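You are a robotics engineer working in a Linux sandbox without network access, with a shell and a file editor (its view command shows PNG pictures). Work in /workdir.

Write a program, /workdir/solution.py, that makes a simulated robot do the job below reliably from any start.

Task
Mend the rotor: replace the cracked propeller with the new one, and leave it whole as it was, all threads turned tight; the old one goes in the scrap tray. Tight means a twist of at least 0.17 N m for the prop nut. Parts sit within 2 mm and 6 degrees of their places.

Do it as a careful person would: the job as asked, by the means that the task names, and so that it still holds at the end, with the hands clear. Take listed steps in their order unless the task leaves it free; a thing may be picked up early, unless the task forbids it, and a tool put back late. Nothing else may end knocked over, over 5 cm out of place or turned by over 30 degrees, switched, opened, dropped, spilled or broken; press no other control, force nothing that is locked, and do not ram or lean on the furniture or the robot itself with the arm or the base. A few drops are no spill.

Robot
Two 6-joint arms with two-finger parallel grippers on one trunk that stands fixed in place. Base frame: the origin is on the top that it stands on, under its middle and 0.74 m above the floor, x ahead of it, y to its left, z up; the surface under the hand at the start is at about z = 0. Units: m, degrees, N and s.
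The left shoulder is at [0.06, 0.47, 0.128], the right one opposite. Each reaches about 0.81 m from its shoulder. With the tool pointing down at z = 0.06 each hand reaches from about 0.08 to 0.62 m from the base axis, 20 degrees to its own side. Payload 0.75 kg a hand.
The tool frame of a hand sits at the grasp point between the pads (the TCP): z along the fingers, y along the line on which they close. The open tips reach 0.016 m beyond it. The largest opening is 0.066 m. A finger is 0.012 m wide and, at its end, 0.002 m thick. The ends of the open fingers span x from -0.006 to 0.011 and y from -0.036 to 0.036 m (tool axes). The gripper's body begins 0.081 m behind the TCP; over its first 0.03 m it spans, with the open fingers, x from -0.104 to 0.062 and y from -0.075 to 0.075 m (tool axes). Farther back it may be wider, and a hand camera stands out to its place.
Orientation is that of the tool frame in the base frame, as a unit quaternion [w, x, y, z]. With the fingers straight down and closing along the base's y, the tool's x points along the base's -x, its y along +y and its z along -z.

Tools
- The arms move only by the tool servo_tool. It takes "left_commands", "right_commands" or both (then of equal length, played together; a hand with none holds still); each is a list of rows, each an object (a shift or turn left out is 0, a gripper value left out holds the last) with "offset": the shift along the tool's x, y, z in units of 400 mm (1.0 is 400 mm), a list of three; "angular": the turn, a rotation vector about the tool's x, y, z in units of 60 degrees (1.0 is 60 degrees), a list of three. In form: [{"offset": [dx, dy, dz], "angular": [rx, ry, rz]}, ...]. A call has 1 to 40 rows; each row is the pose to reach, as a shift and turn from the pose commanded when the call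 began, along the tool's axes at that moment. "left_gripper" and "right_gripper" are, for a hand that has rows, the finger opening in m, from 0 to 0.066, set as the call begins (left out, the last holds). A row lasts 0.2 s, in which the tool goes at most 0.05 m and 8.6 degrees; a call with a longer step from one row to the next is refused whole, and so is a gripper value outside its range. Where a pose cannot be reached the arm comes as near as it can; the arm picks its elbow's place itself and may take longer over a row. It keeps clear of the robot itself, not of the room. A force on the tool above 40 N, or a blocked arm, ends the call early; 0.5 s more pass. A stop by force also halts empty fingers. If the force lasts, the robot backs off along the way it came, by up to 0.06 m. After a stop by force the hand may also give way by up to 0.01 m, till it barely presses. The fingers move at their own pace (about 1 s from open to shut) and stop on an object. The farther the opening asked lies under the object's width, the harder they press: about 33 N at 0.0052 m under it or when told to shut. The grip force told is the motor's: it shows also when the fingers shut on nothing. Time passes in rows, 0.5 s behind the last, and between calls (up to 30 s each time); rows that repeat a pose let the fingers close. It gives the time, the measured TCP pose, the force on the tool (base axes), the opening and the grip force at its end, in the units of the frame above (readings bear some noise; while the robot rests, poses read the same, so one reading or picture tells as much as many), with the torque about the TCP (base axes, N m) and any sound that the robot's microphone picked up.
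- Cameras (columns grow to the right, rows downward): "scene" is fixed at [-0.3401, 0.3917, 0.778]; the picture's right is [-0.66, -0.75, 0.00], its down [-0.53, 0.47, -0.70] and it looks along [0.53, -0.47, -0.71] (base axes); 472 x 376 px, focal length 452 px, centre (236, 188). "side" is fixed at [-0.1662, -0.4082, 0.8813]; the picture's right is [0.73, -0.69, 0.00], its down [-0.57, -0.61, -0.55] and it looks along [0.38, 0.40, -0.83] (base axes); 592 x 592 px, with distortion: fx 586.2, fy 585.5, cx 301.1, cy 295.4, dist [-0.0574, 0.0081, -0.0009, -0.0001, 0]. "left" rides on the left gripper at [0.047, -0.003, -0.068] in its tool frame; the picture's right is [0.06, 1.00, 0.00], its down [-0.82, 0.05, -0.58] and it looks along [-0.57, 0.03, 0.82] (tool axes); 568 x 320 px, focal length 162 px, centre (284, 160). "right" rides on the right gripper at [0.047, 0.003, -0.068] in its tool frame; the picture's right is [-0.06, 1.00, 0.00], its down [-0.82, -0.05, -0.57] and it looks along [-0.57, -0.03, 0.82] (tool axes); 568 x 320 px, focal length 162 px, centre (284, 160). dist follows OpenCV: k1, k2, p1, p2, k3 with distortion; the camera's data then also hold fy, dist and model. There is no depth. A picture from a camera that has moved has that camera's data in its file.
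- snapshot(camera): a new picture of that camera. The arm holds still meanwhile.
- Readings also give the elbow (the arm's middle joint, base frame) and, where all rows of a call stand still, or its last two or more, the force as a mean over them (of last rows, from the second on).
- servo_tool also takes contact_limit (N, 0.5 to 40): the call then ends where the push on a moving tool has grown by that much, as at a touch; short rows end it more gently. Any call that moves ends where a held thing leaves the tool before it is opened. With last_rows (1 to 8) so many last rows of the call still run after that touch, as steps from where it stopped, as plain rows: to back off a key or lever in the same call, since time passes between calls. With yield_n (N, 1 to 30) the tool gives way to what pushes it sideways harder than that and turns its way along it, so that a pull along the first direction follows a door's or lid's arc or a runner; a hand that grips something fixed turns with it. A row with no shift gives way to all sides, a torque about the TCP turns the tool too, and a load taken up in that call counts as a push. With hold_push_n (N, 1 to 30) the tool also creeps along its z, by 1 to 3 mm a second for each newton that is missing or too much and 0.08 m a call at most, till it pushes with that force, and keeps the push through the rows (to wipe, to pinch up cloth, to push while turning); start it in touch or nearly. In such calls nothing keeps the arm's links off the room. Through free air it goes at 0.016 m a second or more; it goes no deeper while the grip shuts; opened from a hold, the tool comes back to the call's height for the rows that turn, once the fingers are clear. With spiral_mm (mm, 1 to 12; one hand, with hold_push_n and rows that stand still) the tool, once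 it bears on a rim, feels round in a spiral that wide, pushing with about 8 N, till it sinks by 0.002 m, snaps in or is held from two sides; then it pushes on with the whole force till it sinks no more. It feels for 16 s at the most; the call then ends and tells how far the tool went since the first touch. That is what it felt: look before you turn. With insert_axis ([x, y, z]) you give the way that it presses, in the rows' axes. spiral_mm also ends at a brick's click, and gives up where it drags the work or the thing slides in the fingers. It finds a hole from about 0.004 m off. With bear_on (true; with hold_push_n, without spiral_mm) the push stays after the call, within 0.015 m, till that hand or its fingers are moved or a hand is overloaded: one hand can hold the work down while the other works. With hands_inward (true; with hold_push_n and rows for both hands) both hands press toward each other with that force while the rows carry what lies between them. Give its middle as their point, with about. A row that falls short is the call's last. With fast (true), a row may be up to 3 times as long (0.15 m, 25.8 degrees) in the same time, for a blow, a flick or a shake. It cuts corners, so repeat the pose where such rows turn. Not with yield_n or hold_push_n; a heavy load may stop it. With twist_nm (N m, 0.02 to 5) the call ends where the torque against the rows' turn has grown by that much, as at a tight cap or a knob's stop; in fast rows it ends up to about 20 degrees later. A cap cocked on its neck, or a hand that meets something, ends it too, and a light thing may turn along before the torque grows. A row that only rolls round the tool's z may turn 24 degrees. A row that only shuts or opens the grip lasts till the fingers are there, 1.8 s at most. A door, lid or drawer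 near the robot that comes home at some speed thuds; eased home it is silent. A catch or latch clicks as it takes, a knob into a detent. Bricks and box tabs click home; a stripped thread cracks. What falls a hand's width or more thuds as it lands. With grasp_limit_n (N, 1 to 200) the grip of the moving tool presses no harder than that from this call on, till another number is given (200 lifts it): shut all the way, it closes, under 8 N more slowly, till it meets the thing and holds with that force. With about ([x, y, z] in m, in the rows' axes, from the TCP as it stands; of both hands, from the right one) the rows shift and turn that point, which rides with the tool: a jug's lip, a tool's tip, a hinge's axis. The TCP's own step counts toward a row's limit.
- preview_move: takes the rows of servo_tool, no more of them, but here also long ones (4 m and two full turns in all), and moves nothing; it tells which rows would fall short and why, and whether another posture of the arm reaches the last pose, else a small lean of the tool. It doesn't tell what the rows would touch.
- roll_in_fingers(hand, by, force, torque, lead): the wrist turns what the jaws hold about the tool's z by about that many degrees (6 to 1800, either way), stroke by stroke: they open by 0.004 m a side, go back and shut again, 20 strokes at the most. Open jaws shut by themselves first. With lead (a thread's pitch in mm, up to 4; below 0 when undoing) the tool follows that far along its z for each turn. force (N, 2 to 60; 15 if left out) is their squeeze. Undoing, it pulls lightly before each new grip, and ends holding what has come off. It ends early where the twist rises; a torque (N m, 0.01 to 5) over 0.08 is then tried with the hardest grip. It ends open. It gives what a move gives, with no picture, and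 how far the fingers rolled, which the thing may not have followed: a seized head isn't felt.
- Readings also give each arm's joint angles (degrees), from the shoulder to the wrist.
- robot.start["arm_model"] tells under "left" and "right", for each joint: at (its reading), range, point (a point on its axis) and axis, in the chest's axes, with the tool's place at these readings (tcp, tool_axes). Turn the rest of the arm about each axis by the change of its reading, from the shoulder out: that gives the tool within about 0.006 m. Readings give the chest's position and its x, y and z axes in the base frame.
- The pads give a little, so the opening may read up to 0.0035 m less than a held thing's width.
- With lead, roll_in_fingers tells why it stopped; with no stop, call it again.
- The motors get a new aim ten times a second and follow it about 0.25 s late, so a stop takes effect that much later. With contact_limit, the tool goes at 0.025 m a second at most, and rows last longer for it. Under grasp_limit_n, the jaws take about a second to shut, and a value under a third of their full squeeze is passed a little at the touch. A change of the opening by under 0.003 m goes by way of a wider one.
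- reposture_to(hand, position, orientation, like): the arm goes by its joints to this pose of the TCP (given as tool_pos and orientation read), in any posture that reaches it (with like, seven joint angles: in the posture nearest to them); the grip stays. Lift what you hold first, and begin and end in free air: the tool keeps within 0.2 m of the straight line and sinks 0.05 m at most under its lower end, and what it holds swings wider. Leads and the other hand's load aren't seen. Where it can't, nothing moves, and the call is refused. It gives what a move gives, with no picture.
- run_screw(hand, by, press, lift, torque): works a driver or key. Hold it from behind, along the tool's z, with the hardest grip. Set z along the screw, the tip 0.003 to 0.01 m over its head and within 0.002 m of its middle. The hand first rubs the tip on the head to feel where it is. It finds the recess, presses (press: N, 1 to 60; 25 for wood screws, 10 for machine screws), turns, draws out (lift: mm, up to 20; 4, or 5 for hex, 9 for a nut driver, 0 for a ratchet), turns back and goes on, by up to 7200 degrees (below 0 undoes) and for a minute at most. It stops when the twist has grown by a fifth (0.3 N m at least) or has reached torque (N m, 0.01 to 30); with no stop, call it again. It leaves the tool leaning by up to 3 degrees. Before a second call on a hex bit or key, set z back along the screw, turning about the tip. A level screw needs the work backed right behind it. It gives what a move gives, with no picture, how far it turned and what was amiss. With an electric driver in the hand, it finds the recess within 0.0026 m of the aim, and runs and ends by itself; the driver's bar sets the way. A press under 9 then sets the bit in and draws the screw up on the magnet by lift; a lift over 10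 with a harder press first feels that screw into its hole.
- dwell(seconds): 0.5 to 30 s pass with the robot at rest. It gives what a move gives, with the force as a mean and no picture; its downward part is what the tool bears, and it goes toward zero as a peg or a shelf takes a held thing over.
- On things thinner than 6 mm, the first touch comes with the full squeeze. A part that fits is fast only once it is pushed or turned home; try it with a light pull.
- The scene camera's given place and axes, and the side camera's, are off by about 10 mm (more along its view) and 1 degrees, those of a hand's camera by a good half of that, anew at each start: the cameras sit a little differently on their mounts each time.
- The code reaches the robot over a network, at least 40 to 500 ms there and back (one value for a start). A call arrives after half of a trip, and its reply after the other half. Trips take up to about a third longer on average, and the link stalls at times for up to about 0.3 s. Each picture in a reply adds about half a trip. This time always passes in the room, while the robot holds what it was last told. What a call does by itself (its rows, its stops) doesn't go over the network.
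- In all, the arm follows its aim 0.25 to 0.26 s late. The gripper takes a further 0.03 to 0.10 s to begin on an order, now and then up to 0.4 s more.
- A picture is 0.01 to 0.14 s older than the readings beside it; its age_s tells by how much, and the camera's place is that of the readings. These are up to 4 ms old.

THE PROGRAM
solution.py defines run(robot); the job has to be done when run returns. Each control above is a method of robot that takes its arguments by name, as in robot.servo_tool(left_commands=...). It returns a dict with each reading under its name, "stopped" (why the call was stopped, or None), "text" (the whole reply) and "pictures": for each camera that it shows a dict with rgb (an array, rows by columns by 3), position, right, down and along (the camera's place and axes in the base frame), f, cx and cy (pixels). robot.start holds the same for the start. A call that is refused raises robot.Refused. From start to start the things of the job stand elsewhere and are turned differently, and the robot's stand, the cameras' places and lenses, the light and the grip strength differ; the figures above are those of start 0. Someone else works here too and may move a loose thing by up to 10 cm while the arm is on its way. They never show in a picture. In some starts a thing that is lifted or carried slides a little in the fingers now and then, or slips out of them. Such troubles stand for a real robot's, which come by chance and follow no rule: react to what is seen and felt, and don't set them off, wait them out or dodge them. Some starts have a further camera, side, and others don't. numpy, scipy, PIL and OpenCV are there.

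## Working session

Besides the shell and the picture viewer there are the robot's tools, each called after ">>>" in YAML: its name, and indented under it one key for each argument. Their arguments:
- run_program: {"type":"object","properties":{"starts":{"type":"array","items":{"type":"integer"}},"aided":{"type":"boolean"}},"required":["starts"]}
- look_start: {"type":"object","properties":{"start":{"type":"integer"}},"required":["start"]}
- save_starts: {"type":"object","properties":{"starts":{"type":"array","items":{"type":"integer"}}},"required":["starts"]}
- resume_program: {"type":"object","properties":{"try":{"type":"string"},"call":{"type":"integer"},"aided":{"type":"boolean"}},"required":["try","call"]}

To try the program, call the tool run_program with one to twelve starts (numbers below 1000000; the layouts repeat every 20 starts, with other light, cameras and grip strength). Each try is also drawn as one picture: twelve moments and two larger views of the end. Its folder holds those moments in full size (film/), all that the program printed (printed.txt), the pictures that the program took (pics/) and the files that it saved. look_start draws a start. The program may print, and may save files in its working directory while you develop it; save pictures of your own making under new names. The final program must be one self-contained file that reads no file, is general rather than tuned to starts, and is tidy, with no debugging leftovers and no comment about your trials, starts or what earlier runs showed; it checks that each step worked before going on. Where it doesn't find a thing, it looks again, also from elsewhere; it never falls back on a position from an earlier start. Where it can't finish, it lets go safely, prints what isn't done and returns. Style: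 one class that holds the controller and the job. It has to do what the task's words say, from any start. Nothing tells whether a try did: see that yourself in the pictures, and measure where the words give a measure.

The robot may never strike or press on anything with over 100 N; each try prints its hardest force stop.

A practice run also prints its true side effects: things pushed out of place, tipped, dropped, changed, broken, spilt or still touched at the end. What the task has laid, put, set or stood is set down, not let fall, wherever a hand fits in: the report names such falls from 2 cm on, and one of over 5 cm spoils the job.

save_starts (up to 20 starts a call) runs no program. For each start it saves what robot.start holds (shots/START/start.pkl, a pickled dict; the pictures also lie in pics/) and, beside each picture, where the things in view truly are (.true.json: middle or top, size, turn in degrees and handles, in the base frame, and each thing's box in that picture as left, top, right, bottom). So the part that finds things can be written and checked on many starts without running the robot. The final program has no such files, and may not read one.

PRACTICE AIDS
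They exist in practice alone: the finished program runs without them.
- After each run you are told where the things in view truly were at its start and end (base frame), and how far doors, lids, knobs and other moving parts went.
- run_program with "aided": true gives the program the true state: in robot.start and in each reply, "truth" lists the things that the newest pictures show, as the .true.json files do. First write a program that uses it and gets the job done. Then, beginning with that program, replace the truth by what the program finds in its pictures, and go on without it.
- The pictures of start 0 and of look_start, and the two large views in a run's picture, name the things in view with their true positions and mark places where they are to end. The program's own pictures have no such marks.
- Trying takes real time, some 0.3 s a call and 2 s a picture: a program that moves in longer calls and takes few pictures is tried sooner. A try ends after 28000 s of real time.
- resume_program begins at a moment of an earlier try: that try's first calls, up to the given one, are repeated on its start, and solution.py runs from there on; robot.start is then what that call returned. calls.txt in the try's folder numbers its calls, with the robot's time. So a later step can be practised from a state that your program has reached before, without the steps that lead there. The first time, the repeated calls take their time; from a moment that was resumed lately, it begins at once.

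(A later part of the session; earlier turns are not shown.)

View /workdir/pics/scenes1.png

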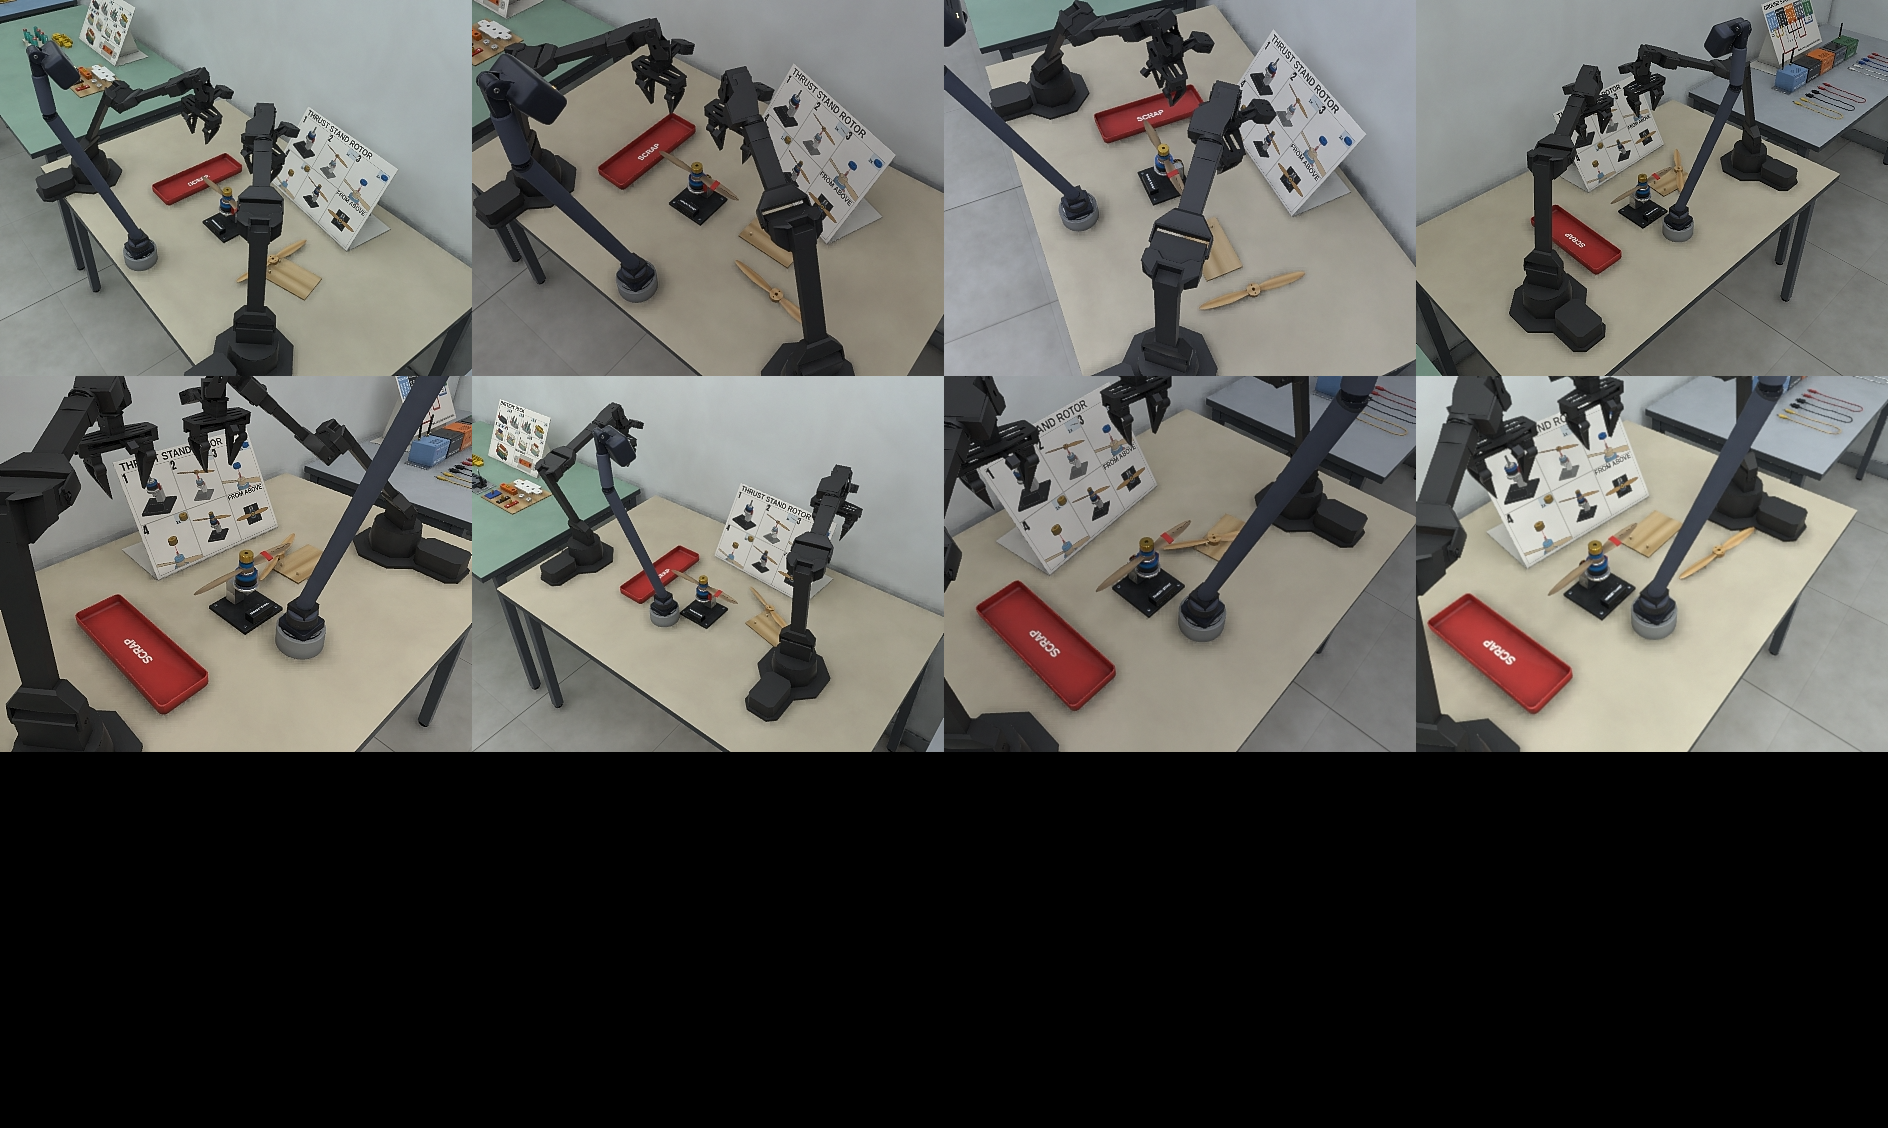

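View /workdir/pics/sides0.png

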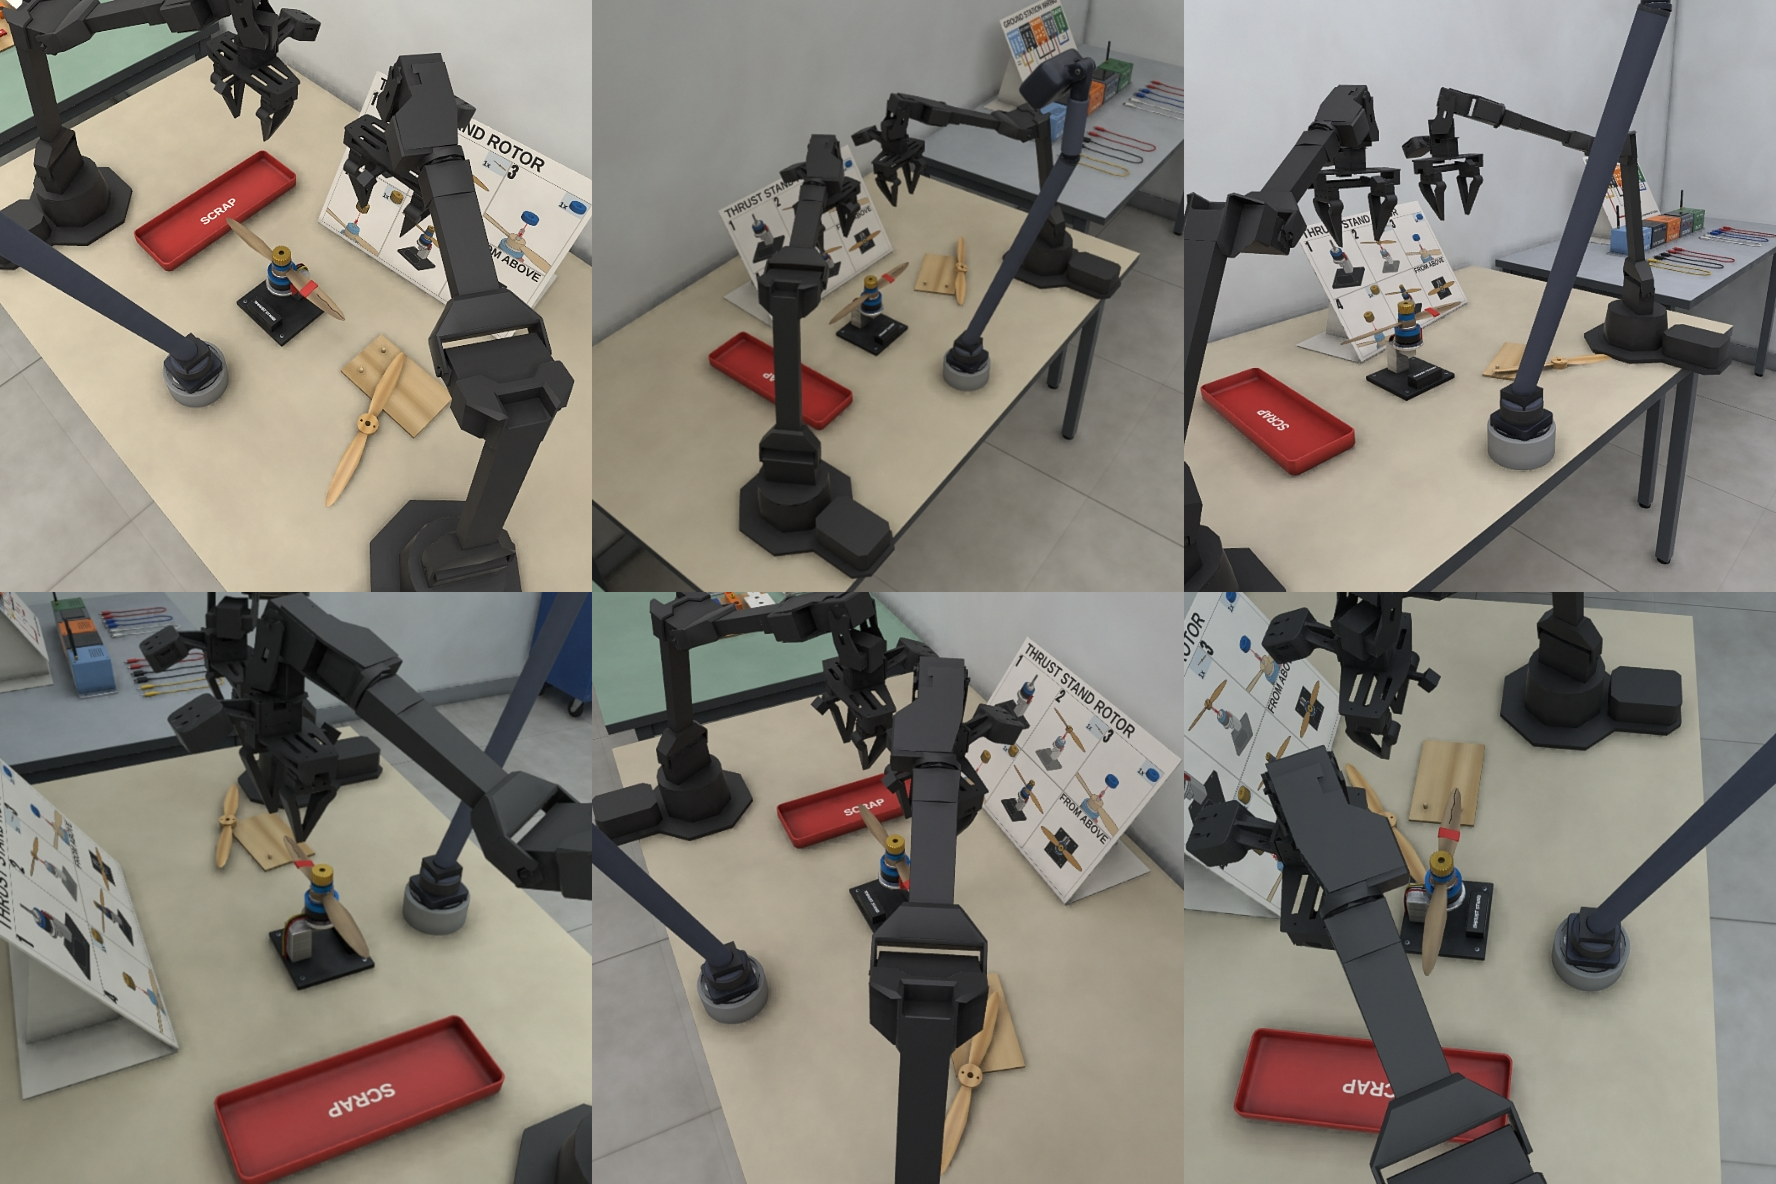

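```bash
mkdir -p /workdir/dev; cd /workdir; cat > dev/base.py <<'EOF'
import numpy as np, json, pickle, time
from scipy.spatial.transform import Rotation as Rot
from PIL import Image

def q2R(q): return Rot.from_quat([q[1],q[2],q[3],q[0]]).as_matrix()
def R2q(R):
    q=Rot.from_matrix(R).as_quat(); return [float(q[3]),float(q[0]),float(q[1]),float(q[2])]
def Rz(d): return Rot.from_euler('z',d,degrees=True).as_matrix()
def Ry(d): return Rot.from_euler('y',d,degrees=True).as_matrix()
def Rx(d): return Rot.from_euler('x',d,degrees=True).as_matrix()
DOWN=np.diag([-1.,1.,-1.])
def down(yaw=0,pitch=0): return Rz(yaw)@DOWN@Ry(pitch)

class B:
    def __init__(s,robot):
        s.r=robot; s.last=robot.start; s.log=[]
        s.truth={}
        s.upd(robot.start)
    def upd(s,o):
        s.last={**s.last,**o}
        for t in o.get('truth',[]) or []:
            if 'centre' in t: s.truth[t['name']]=t
        return o
    def pose(s,h): return np.array(s.last[h+'_tool_pos']), q2R(s.last[h+'_orientation'])
    def rows(s,dp,dr,step=0.03,astep=8.0,hold=0):
        n=int(max(1,np.ceil(np.linalg.norm(dp)/step),np.ceil(np.degrees(np.linalg.norm(dr))/astep)))
        rows=[{'offset':[float(v) for v in dp*k/n/0.4],'angular':[float(v) for v in np.degrees(dr)*k/n/60]} for k in range(1,n+1)]
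        return rows+[rows[-1]]*hold
    def goto(s,h,p,R=None,grip=None,step=0.03,it=1,hold=0,**kw):
        for i in range(it):
            p0,R0=s.pose(h)
            Rt=R0 if R is None else R
            dp=R0.T@(np.array(p)-p0); dr=Rot.from_matrix(R0.T@Rt).as_rotvec()
            a={h+'_commands':s.rows(dp,dr,step,hold=hold)}
            if grip is not None: a[h+'_gripper']=grip
            o=s.upd(s.r.servo_tool(**a,**kw))
            p1,R1=s.pose(h)
            print('goto',h,np.round(p,4),'err mm',np.round((p1-p)*1000,1),'deg',np.round(np.degrees(Rot.from_matrix(R1@Rt.T).as_rotvec()),1),o['stopped'],'F',o[h+'_wrist_force'],'t',o['t'],list(o.get('pictures',{})))
        return o
    def snap(s,c,name=None):
        o=s.upd(s.r.snapshot(camera=c)); p=o['pictures'][c]
        if name: 
            Image.fromarray(p['rgb']).save(name+'.png')
            pickle.dump({k:v for k,v in o.items()},open(name+'.pkl','wb'))
        return p
EOF
cat dev/base.py > solution.py; cat >> solution.py <<'EOF'
def run(robot):
    b=B(robot)
    print(robot.start.get('truth'))
    n=np.array(b.truth['prop nut']['centre'])
    b.goto('left',[0.25,0.33,0.3],down(0),it=1)
    o=b.goto('right',[0.30,-0.10,0.27],down(0,50),it=2)
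    print(o['text']); print(list(o))
    b.snap('right','leaf1')
    b.goto('right',[0.35,-0.18,0.22],down(0,60),it=1)
    b.snap('right','leaf2')
    b.goto('right',[0.35,-0.0,0.22],down(0,60),it=1)
    b.snap('right','leaf3')
    b.goto('right',n+[0,0,0.10],down(0),it=2)
    b.snap('right','nut100')
    b.goto('right',n+[0,0,0.04],down(0),it=2)
    b.snap('right','nut40')
    b.goto('right',n+[0,0,0.0],down(0),it=2)
    b.snap('right','nut0')
    b.snap('side','side0')
    b.goto('right',n+[0,0,0.1],down(0),it=1)
    pb=np.array(b.truth['peg board']['centre'])
    b.goto('right',pb+[0,0,0.2],down(0),it=1)
    b.snap('right','pb200')
    b.goto('right',pb+[0,0,0.07],down(0,-20),it=2)
    b.snap('right','pb70')
    pb=np.array(b.truth['new propeller']['centre'])
    b.goto('right',pb+[0,0,0.04],down(0,0),it=2)
    b.snap('right','np40')
EOF
```

```text
(no output)
```

>>> run_program:
  starts: [0]
  aided: true

```text
start 0: the program ran to its end; ended at 27 s after 27 calls; force stops 0; side effects: none; picture: runs/002_start0/film.png
truly, at the start (base frame, m): new propeller middle [0.142, -0.246, 0.007], turned -161.0 degrees; prop washer middle [0.2, 0.01, 0.13], turned -90.0 degrees; prop nut middle [0.2, 0.01, 0.144], turned -90.0 degrees; cracked propeller middle [0.2, 0.01, 0.119], turned -90.0 degrees; scrap tray top [0.255, 0.26, 0.004], turned -90.0 degrees; leaflet middle [0.494, -0.093, 0.133], turned -84.0 degrees; scrap tray middle [0.255, 0.26, 0.014], turned -90.0 degrees; peg board middle [0.23, -0.23, 0.008], turned -90.0 degrees
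truly, at the end (base frame, m): new propeller middle [0.142, -0.246, 0.007], turned -161.0 degrees; prop washer middle [0.2, 0.01, 0.13], turned -90.0 degrees; prop nut middle [0.2, 0.01, 0.144], turned -90.0 degrees; cracked propeller middle [0.2, 0.01, 0.119], turned -90.0 degrees; scrap tray top [0.255, 0.26, 0.004], turned -90.0 degrees; peg board middle [0.23, -0.23, 0.008], turned -90.0 degrees; scrap tray middle [0.255, 0.26, 0.014], turned -90.0 degrees; leaflet middle [0.494, -0.093, 0.133], turned -84.0 degrees
_force: 0.1
right_joint angles: [48.5, 29.1, 0.0, 41.3, 26.4, 125.4, 60.8]
right_elbow: [0.1897, -0.3214, 0.3604]
right hand out of reach, approached as far as the arm can: row 1 (row 1: joint 5 at its end (1 is at the shoulder); short by 0.007 m and 7.0 degrees)
right joints allow a turn about the tool's z of: [110.0, -230.0]
chest position: [-0.0001, 0.0001, 0.1281]
chest axes: [[1.0, 0.0, 0.0], [0.0, 1.0, 0.0], [0.0, 0.0, 1.0]]
['stopped', 'text', 't', 'left_tool_pos', 'left_orientation', 'left_wrist_force', 'left_torque', 'left_opening', 'left_gripper_force', 'left_joint angles', 'left_elbow', 'right_tool_pos', 'right_orientation', 'right_wrist_force', 'right_torque', 'right_opening', 'right_gripper_force', 'right_joint angles', 'right_elbow', 'right hand out of reach, approached as far as the arm can', "right joints allow a turn about the tool's z of", 'chest position', 'chest axes', 'truth', 'pictures']
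goto right [ 0.35 -0.18  0.22] err mm [-55.5  59.7  54.1] deg [  1.  -27.2  -0.8] None F [-0.3, 0.3, 1.5] t 6.0 []
goto right [ 0.35 -0.    0.22] err mm [ -55.2 -118.5   49.7] deg [  0.9 -26.   -0.8] None F [-7.3, -6.9, -3.9] t 7.4 []
goto right [0.2   0.01  0.244] err mm [-4.6 -3.2 -0.6] deg [-0.7  0.8  0.5] None F [-3.6, -12.9, -5.5] t 9.7 []
goto right [0.2   0.01  0.244] err mm [-0.2  2.6  0.3] deg [ 0.  -0.5  0. ] None F [-1.5, -4.7, -1.0] t 10.7 []
goto right [0.2   0.01  0.184] err mm [  1.5   3.8 -15.8] deg [-1.6  0.2 -0.3] None F [4.7, 14.0, 3.0] t 12.4 []
goto right [0.2   0.01  0.184] err mm [-0.2  1.7 -0.8] deg [ 0.1 -0.2  0.2] None F [3.7, 13.2, 3.2] t 13.3 []
goto right [0.2   0.01  0.144] err mm [-0.5 -2.7  1.8] deg [-0.3  0.2  0. ] None F [3.9, 13.6, 1.7] t 14.8 []
goto right [0.2   0.01  0.144] err mm [ 0.3 -0.7  0.1] deg [0.3 0.1 0. ] None F [2.4, 12.8, 2.2] t 15.8 []
goto right [0.2   0.01  0.244] err mm [-0.4 -4.1 14.8] deg [ 1.9 -0.5 -0.1] None F [-3.1, -12.6, -7.3] t 18.2 []
goto right [ 0.23  -0.23   0.208] err mm [ 0.9  4.4 -7.3] deg [-0.7  0.8  0. ] None F [3.5, 6.2, 1.7] t 20.7 []
goto right [ 0.23  -0.23   0.078] err mm [ 1.5 -2.9 11.8] deg [ 1.4 -0.9 -0.5] None F [0.4, -0.1, 3.5] t 22.9 []
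goto right [ 0.23  -0.23   0.078] err mm [-1.  -1.2 -2.4] deg [-0.2 -0.   0.1] None F [-0.4, -1.1, 3.2] t 23.8 []
goto right [ 0.142 -0.246  0.047] err mm [ 1.9  1.8 -3.9] deg [-0.7 -0.2  0.3] None F [2.1, 5.4, -2.4] t 25.7 []
goto right [ 0.142 -0.246  0.047] err mm [-1.4 -0.1 -0.7] deg [-0.2  0.3  0.2] None F [1.3, 6.6, -2.9] t 26.6 []
```

```bash
cd /workdir; ls runs/002_start0 runs/002_start0/*/; head -c 3000 runs/002_start0/printed.txt | tail -c 1700; cat runs/002_start0/calls.txt | cut -c1-200 | head -12
cat > dev/mont.py <<'EOF'
import sys
from PIL import Image, ImageDraw
def mont(files,out,cols=2,scale=1.5,crop=None,label=True):
    ims=[Image.open(f).convert('RGB') for f in files]
    if crop: ims=[im.crop(crop) for im in ims]
    ims=[im.resize((int(im.width*scale),int(im.height*scale)),Image.BICUBIC) for im in ims]
    w=max(i.width for i in ims); h=max(i.height for i in ims)
    W=Image.new('RGB',(w*cols,h*((len(ims)+cols-1)//cols)))
    for k,im in enumerate(ims):
        if label: ImageDraw.Draw(im).text((3,3),files[k].split('/')[-1][:-4],fill=(0,255,0))
        W.paste(im,((k%cols)*w,(k//cols)*h))
    W.save(out)
if __name__=='__main__':
    a=sys.argv[1:]; cols=int(a[0]); sc=float(a[1]); crop=None; a=a[2:]
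    if ',' in a[0]: crop=tuple(int(v) for v in a[0].split(',')); a=a[1:]
    mont(a,'/workdir/pics/m.png',cols,sc,crop)
EOF
cd runs/002_start0; python3 ../../dev/mont.py 2 1.6 leaf1.png leaf2.png nut100.png nut40.png nut0.png pb200.png pb70.png np40.png
```

```text
runs/002_start0:
calls.txt
film
film.png
leaf1.pkl
leaf1.png
leaf2.pkl
leaf2.png
leaf3.pkl
leaf3.png
np40.pkl
np40.png
nut0.pkl
nut0.png
nut100.pkl
nut100.png
nut40.pkl
nut40.png
pb200.pkl
pb200.png
pb70.pkl
pb70.png
pics
printed.txt
side0.pkl
side0.png
solution.py

runs/002_start0/film/:
00_0s.png
01_0s.png
02_6s.png
03_6s.png
04_12s.png
05_12s.png
06_18s.png
07_18s.png
08_24s.png
09_24s.png
10_27s.png
11_27s.png

runs/002_start0/pics/:
000_left.json
000_left.png
000_right.json
000_right.png
000_scene.json
000_scene.png
000_side.json
000_side.png
004_right.json
004_right.png
007_right.json
007_right.png
009_right.json
009_right.png
012_right.json
012_right.png
016_right.json
016_right.png
019_right.json
019_right.png
020_side.json
020_side.png
024_right.json
024_right.png
028_right.json
028_right.png
031_right.json
031_right.png
o right [ 0.3  -0.1   0.27] err mm [-15.7  -7.   15.9] deg [  1.  -21.9  -0.3] None F [0.6, 2.3, 2.5] t 4.7 []
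t: 4.7
left_tool_pos: [0.2516, 0.3314, 0.3016]
left_orientation: [-0.003, -0.003, 1.0, -0.002]
left_wrist_force: [4.2, -4.1, 2.3]
left_torque: [-0.04, -0.16, 0.02]
left_opening: 0.066
left_gripper_force: 0.1
left_joint angles: [35.6, -21.4, 0.0, 97.4, 0.4, 104.2, 35.9]
left_elbow: [0.0173, 0.4994, 0.4291]
right_tool_pos: [0.2843, -0.107, 0.2859]
right_orientation: [-0.243, -0.001, 0.97, 0.009]
right_wrist_force: [0.6, 2.3, 2.5]
right_torque: [0.13, -0.14, -0.11]
right_opening: 0.0657
right_gripper_force: 0.1
right_joint angles: [48.5, 29.1, 0.0, 41.3, 26.4, 125.4, 60.8]
right_elbow: [0.1897, -0.3214, 0.3604]
right hand out of reach, approached as far as the arm can: row 1 (row 1: joint 5 at its end (1 is at the shoulder); short by 0.007 m and 7.0 degrees)
right joints allow a turn about the tool's z of: [110.0, -230.0]
chest position: [-0.0001, 0.0001, 0.1281]
chest axes: [[1.0, 0.0, 0.0], [0.0, 1.0, 0.0], [0.0, 0.0, 1.0]]
['stopped', 'text', 't', 'left_tool_pos', 'left_orientation', 'left_wrist_force', 'left_torque', 'left_opening', 'left_gripper_force', 'left_joint angles', 'left_elbow', 'right_tool_pos', 'right_orientation', 'right_wrist_force', 'right_torque', 'right_opening', 'right_gripper_force', 'right_joint angles', 'right_elbow', 'right hand out of reach, approached as far as the arm can', "right joints allow a turn about the tool's z of", 'chest position', 'chest axes', 'truth', 'pictures']
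goto right [ 0.35 -0.18  0.22] err mm [-55.5  59.7  54.1] deg [  1.  -27.2  -0.8] None F [-0.3, 0.3, 1.5] t 6.0 []
goto right [ 0.35 -0.    0.22] err mm [ -55.2 -111 2.0 s servo_tool
2 3.8 s servo_tool
3 4.7 s servo_tool
4 4.9 s snapshot
5 6.0 s servo_tool
6 6.3 s snapshot
7 7.4 s servo_tool
8 7.6 s snapshot
9 9.7 s servo_tool
10 10.7 s servo_tool
11 10.9 s snapshot
12 12.4 s servo_tool
```

View /workdir/pics/m.png

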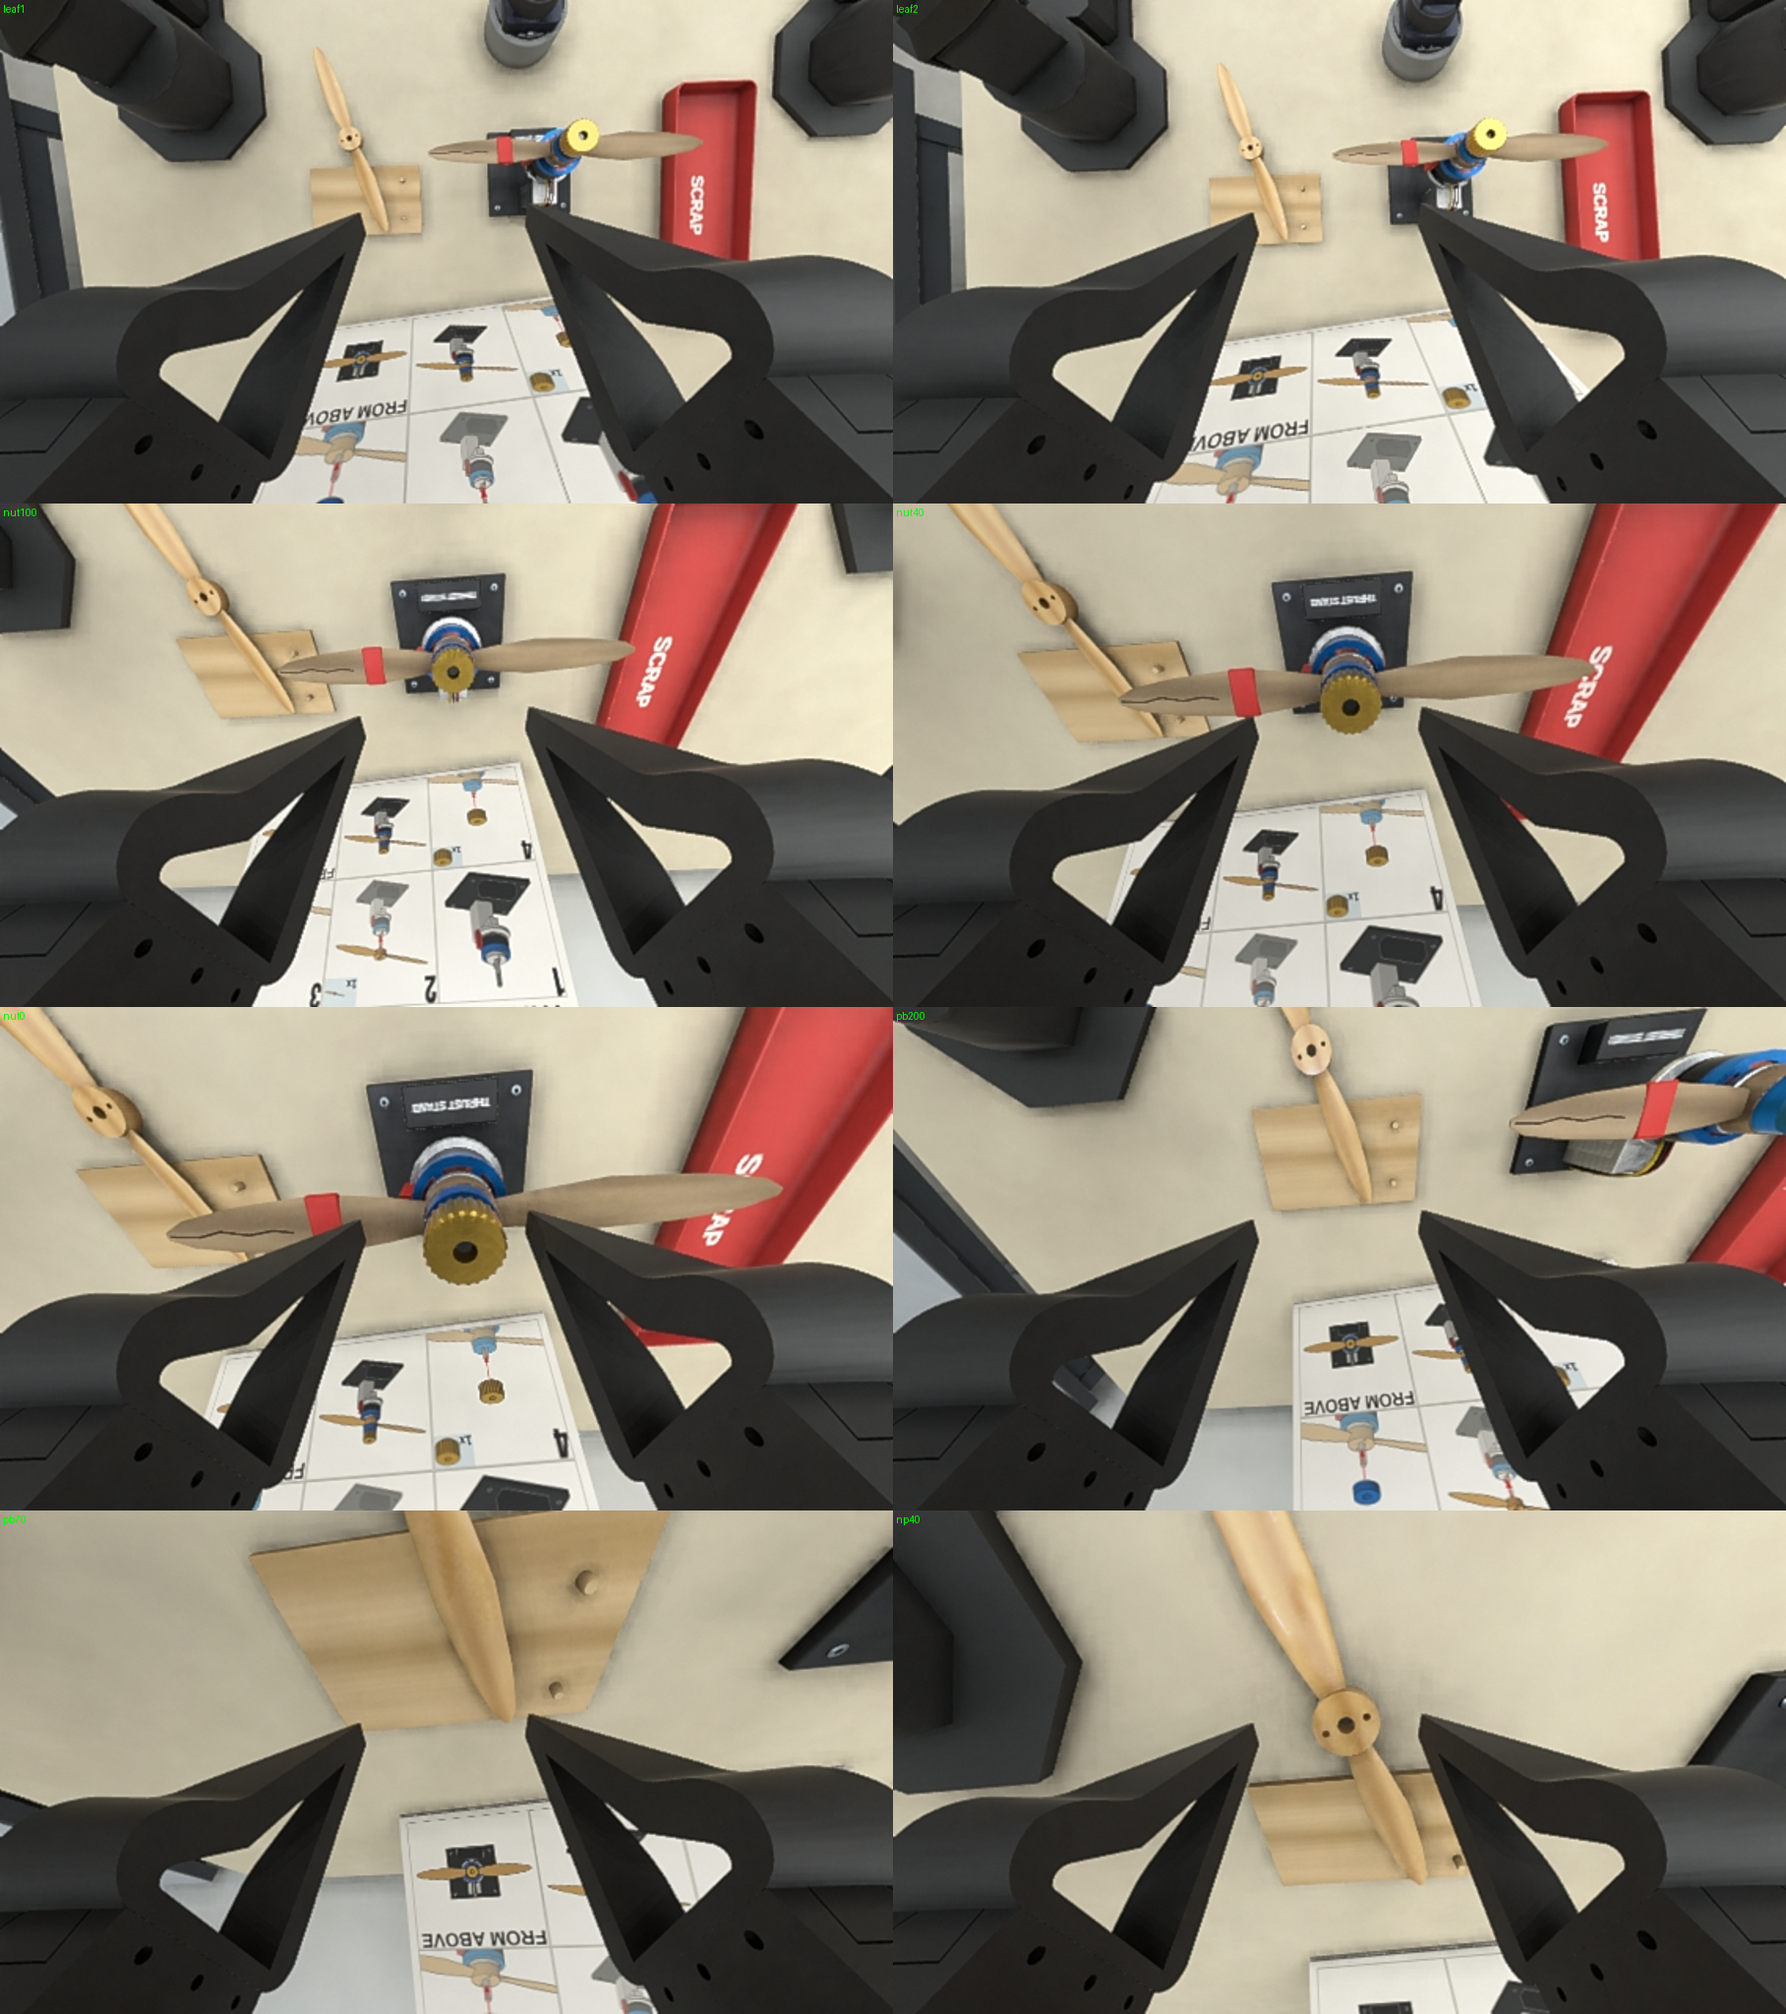

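```bash
cd /workdir; cat dev/base.py > solution.py; cat >> solution.py <<'EOF'
def run(robot):
    b=B(robot)
    n=np.array(b.truth['prop nut']['centre'])
    b.goto('left',[0.25,0.33,0.3],down(0),it=1)
    o=b.goto('right',[0.36,-0.02,0.2],down(0,-15),it=2)
    b.snap('right','leaf1')
    o=b.goto('right',[0.36,-0.18,0.2],down(0,-15),it=2)
    b.snap('right','leaf2')
    b.goto('right',[0.2,-0.18,0.22],down(45,0),it=1)
    b.goto('right',[0.13,-0.06,0.19],down(45,-20),it=1)
    b.goto('right',[0.155,-0.035,0.10],down(45,-30),it=2)
    b.snap('right','mot1')
    b.goto('right',[0.13,-0.06,0.19],down(45,-20),it=1)
    b.goto('right',[0.26,-0.06,0.21],down(90,-10),it=1)
    b.goto('right',[0.26,-0.04,0.10],down(105,-30),it=2)
    b.snap('right','mot2')
    b.goto('right',[0.26,-0.06,0.21],down(90,-10),it=1)
    b.goto('right',[0.26,-0.26,0.21],down(0,0),it=1)
    b.goto('left',[0.13,0.08,0.19],down(-45,-20),it=1)
    b.goto('left',[0.155,0.055,0.10],down(-45,-30),it=2)
    b.snap('left','mot3')
    b.goto('left',[0.13,0.08,0.19],down(-45,-20),it=1)
    b.goto('left',[0.2,0.3,0.25],down(0,0),it=1)
    b.goto('right',n+[0,0,0.06],down(0),it=2)
    b.goto('right',n+[0,0,0.008],down(0),it=3)
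    b.snap('right','nut0')
    o=b.upd(robot.roll_in_fingers(hand='right',by=-120,lead=-1.0)); print(o['text'])
    b.snap('right','nut1')
    b.snap('side','side1')
    print(b.truth)
EOF
```

```text
(no output)
```

>>> run_program:
  starts: [0]
  aided: true

```text
start 0: the program ran to its end; ended at 57 s after 34 calls; force stops 0; side effects: none; picture: runs/003_start0/film.png
truly, at the start (base frame, m): new propeller middle [0.142, -0.246, 0.007], turned -161.0 degrees; prop washer middle [0.2, 0.01, 0.13], turned -90.0 degrees; prop nut middle [0.2, 0.01, 0.144], turned -90.0 degrees; cracked propeller middle [0.2, 0.01, 0.119], turned -90.0 degrees; scrap tray top [0.255, 0.26, 0.004], turned -90.0 degrees; leaflet middle [0.494, -0.093, 0.133], turned -84.0 degrees; scrap tray middle [0.255, 0.26, 0.014], turned -90.0 degrees; peg board middle [0.23, -0.23, 0.008], turned -90.0 degrees
truly, at the end (base frame, m): new propeller middle [0.142, -0.246, 0.007], turned -161.0 degrees; prop washer middle [0.2, 0.01, 0.13], turned -93.0 degrees; prop nut middle [0.2, 0.01, 0.144], turned -88.0 degrees; cracked propeller middle [0.2, 0.01, 0.119], turned -92.0 degrees; scrap tray top [0.255, 0.26, 0.004], turned -90.0 degrees; scrap tray middle [0.255, 0.26, 0.014], turned -90.0 degrees; peg board middle [0.23, -0.23, 0.008], turned -90.0 degrees; leaflet middle [0.494, -0.093, 0.133], turned -84.0 degrees
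2.1, -2.3, -3.5] t 36.5 []
goto right [0.2   0.01  0.204] err mm [-1.6 -3.6  2.7] deg [ 0.5 -0.8 -0.2] None F [-3.3, -12.1, -5.7] t 39.2 []
goto right [0.2   0.01  0.204] err mm [-1.3  1.5  0.6] deg [ 0.  -0.3 -0.2] None F [-3.2, -12.8, -4.5] t 40.1 []
goto right [0.2   0.01  0.152] err mm [ 0.5  0.8 -9. ] deg [-1.1  0.5  0.3] None F [2.7, 9.2, 2.7] t 41.2 []
goto right [0.2   0.01  0.152] err mm [ 1.3  0.6 -8.3] deg [-0.8  0.5  0.1] None F [4.0, 13.9, 2.1] t 42.2 []
goto right [0.2   0.01  0.152] err mm [ 1.1  0.2 -0.7] deg [ 0.   0.2 -0.1] None F [1.6, 8.7, 0.6] t 43.1 []
t: 56.5
left_tool_pos: [0.201, 0.3016, 0.2552]
left_orientation: [-0.006, -0.001, 1.0, -0.013]
left_wrist_force: [0.2, -0.6, -1.0]
left_mean force: [-0.08, 0.31, -0.88]
left_torque: [-0.12, -0.06, -0.01]
left_opening: 0.0663
left_gripper_force: 0.0
left_joint angles: [48.7, -26.5, 0.0, 110.4, 1.6, 95.5, 48.9]
left_elbow: [0.0043, 0.5325, 0.423]
right_tool_pos: [0.2061, 0.0039, 0.1565]
right_orientation: [0.001, 0.862, -0.507, 0.006]
right_wrist_force: [0.7, 1.5, 0.5]
right_mean force: [0.51, 1.83, 1.28]
right_torque: [-0.15, 0.04, 0.01]
right_opening: 0.0441
right_gripper_force: 0.1
right_joint angles: [73.1, 28.8, 0.0, 62.3, -0.7, 89.1, -46.0]
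right_elbow: [0.1212, -0.2825, 0.3637]
chest position: [-0.0001, 0.0001, 0.1281]
chest axes: [[1.0, 0.0, 0.0], [0.0, 1.0, 0.0], [0.0, 0.0, 1.0]]
fingers rolled: -120.0
strokes: 2
{'new propeller': {'name': 'new propeller', 'centre': [0.142, -0.246, 0.007], 'size': [0.28, 0.033, 0.013], 'yaw': -161.0, 'tilt': 3, 'foot_top_z': [-0.005, 0.02]}, 'prop washer': {'name': 'prop washer', 'centre': [0.2, 0.01, 0.13], 'size': [0.031, 0.031, 0.009], 'yaw': -93.0, 'tilt': 0, 'foot_top_z': [0.125, 0.134]}, 'prop nut': {'name': 'prop nut', 'centre': [0.2, 0.01, 0.144], 'size': [0.029, 0.029, 0.019], 'yaw': -88.0, 'tilt': 0, 'foot_top_z': [0.134, 0.153]}, 'cracked propeller': {'name': 'cracked propeller', 'centre': [0.2, 0.01, 0.119], 'size': [0.28, 0.033, 0.013], 'yaw': -92.0, 'tilt': 0, 'foot_top_z': [0.112, 0.125]}, 'leaflet': {'name': 'leaflet', 'centre': [0.494, -0.093, 0.133], 'size': [0.42, 0.193, 0.265], 'yaw': -84.0, 'tilt': 0, 'foot_top_z': [0.0, 0.265]}, 'scrap tray': {'name': 'scrap tray', 'centre': [0.255, 0.26, 0.014], 'size': [0.11, 0.33, 0.028], 'yaw': -90.0, 'tilt': 0, 'foot_top_z': [0.0, 0.028]}, 'peg board': {'name': 'peg board', 'centre': [0.23, -0.23, 0.008], 'size': [0.16, 0.1, 0.015], 'yaw': -90.0, 'tilt': 0, 'foot_top_z': [0.0, 0.015]}}
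```

```bash
cd /workdir/runs/003_start0; head -c 2600 printed.txt | cut -c1-130; python3 ../../dev/mont.py 2 1.6 leaf1.png leaf2.png mot1.png mot2.png mot3.png nut1.png
```

```text
goto left [0.25 0.33 0.3 ] err mm [ 2.  -0.5  2.5] deg [-0.2  0.2  0.1] None F [5.0, -4.4, 4.1] t 2.0 []
goto right [ 0.36 -0.02  0.2 ] err mm [ 0.9 -3.2  0.7] deg [-0.1  0.5 -0.2] None F [-5.3, -11.1, -3.9] t 4.0 []
goto right [ 0.36 -0.02  0.2 ] err mm [0.5 1.5 0.5] deg [ 0.4 -0.1  0.3] None F [-5.7, -11.3, -4.5] t 4.9 []
goto right [ 0.36 -0.18  0.2 ] err mm [-0.8  5.6 -6.6] deg [-0.8  0.4  0. ] None F [4.8, 6.5, 1.7] t 7.3 []
goto right [ 0.36 -0.18  0.2 ] err mm [ 0.4 -0.7 -0.1] deg [-0.2 -0.2 -0. ] None F [4.9, 7.5, 2.8] t 8.3 []
goto right [ 0.2  -0.18  0.22] err mm [-0.6 -0.9  0.2] deg [ 0.4 -0.7 -0.3] None F [3.3, 5.5, 1.1] t 10.8 []
goto right [ 0.13 -0.06  0.19] err mm [ -2.6 -11.3   6. ] deg [ 0.  -0.3  0.2] None F [0.2, -6.8, -1.4] t 12.6 []
goto right [ 0.155 -0.035  0.1  ] err mm [-4.1 10.3 11.8] deg [ 1.6  0.8 -0.5] None F [-7.9, -6.4, 12.8] t 14.1 []
goto right [ 0.155 -0.035  0.1  ] err mm [-5.6  8.9  4.3] deg [ 1.3 -1.   2. ] None F [-10.0, 4.8, 17.3] t 15.0 []
goto right [ 0.13 -0.06  0.19] err mm [  7.2  -7.5 -26.9] deg [-3.5 -0.1 -1.1] None F [-0.5, 0.9, -4.9] t 17.0 []
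goto right [ 0.26 -0.06  0.21] err mm [ 2.4 -3.6 12.6] deg [ 1.3 -0.2 -0.3] None F [-4.5, -7.4, -3.1] t 18.9 []
goto right [ 0.26 -0.04  0.1 ] err mm [-1.3  4.3  5.3] deg [-0.1 -0.   0.5] None F [0.3, 1.6, 3.0] t 20.6 []
goto right [ 0.26 -0.04  0.1 ] err mm [ 0.2  0.6 -1. ] deg [0.4 0.4 0.1] None F [1.1, 1.5, 2.1] t 21.6 []
goto right [ 0.26 -0.06  0.21] err mm [  1.1  -2.8 -17.2] deg [-1.   0.9 -0.6] None F [-1.5, -2.3, -3.9] t 23.5 []
goto right [ 0.26 -0.26  0.21] err mm [1.6 7.  7.8] deg [ 0.6 -0.3  0.5] None F [3.8, 6.1, 1.4] t 26.6 []
goto left [0.13 0.08 0.19] err mm [-0.3  3.2 -3.5] deg [ 0.5 -0.5  0.2] None F [-0.6, 7.5, -2.0] t 29.6 []
goto left [0.155 0.055 0.1  ] err mm [-5.1 -6.3 11.6] deg [-1.6  0.6 -0.1] None F [-7.8, 4.7, 10.8] t 31.1 []
goto left [0.155 0.055 0.1  ] err mm [-5.4 -4.6  3.1] deg [-0.7 -0.3 -1.1] None F [-10.6, -2.2, 11.7] t 32.0 []
goto left [0.13 0.08 0.19] err mm [  8.4   3.8 -27.1] deg [ 3.6 -0.6  0.7] None F [-0.6, 0.3, -5.0] t 33.9 []
goto left [0.2  0.3  0.25] err mm [0.3 0.  2. ] deg [-1.   0.9 -0.2] None F [2.1, -2.3, -3.5] t 36.5 []
goto right [0.2   0.01  0.204] err mm [-1.6 -3.6  2.7] deg [ 0.5 -0.8 -0.2] None F [-3.3, -12.1, -5.7] t 39.2 []
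goto right [0.2   0.01  0.204] err mm [-1.3  1.5  0.6] deg [ 0.  -0.3 -0.2] None F [-3.2, -12.8, -4.5] t 40.1 []
goto right [0.2   0.01  0.152] err mm [ 0.5  0.8 -9. ] deg [-1.1  0.5  0.3] None F [2.7, 9.2, 2.7] t 41.2 []
goto right [0.2   0.01  0.152] err mm [ 1.3  0.6 -8.3] deg [-0.8 
```

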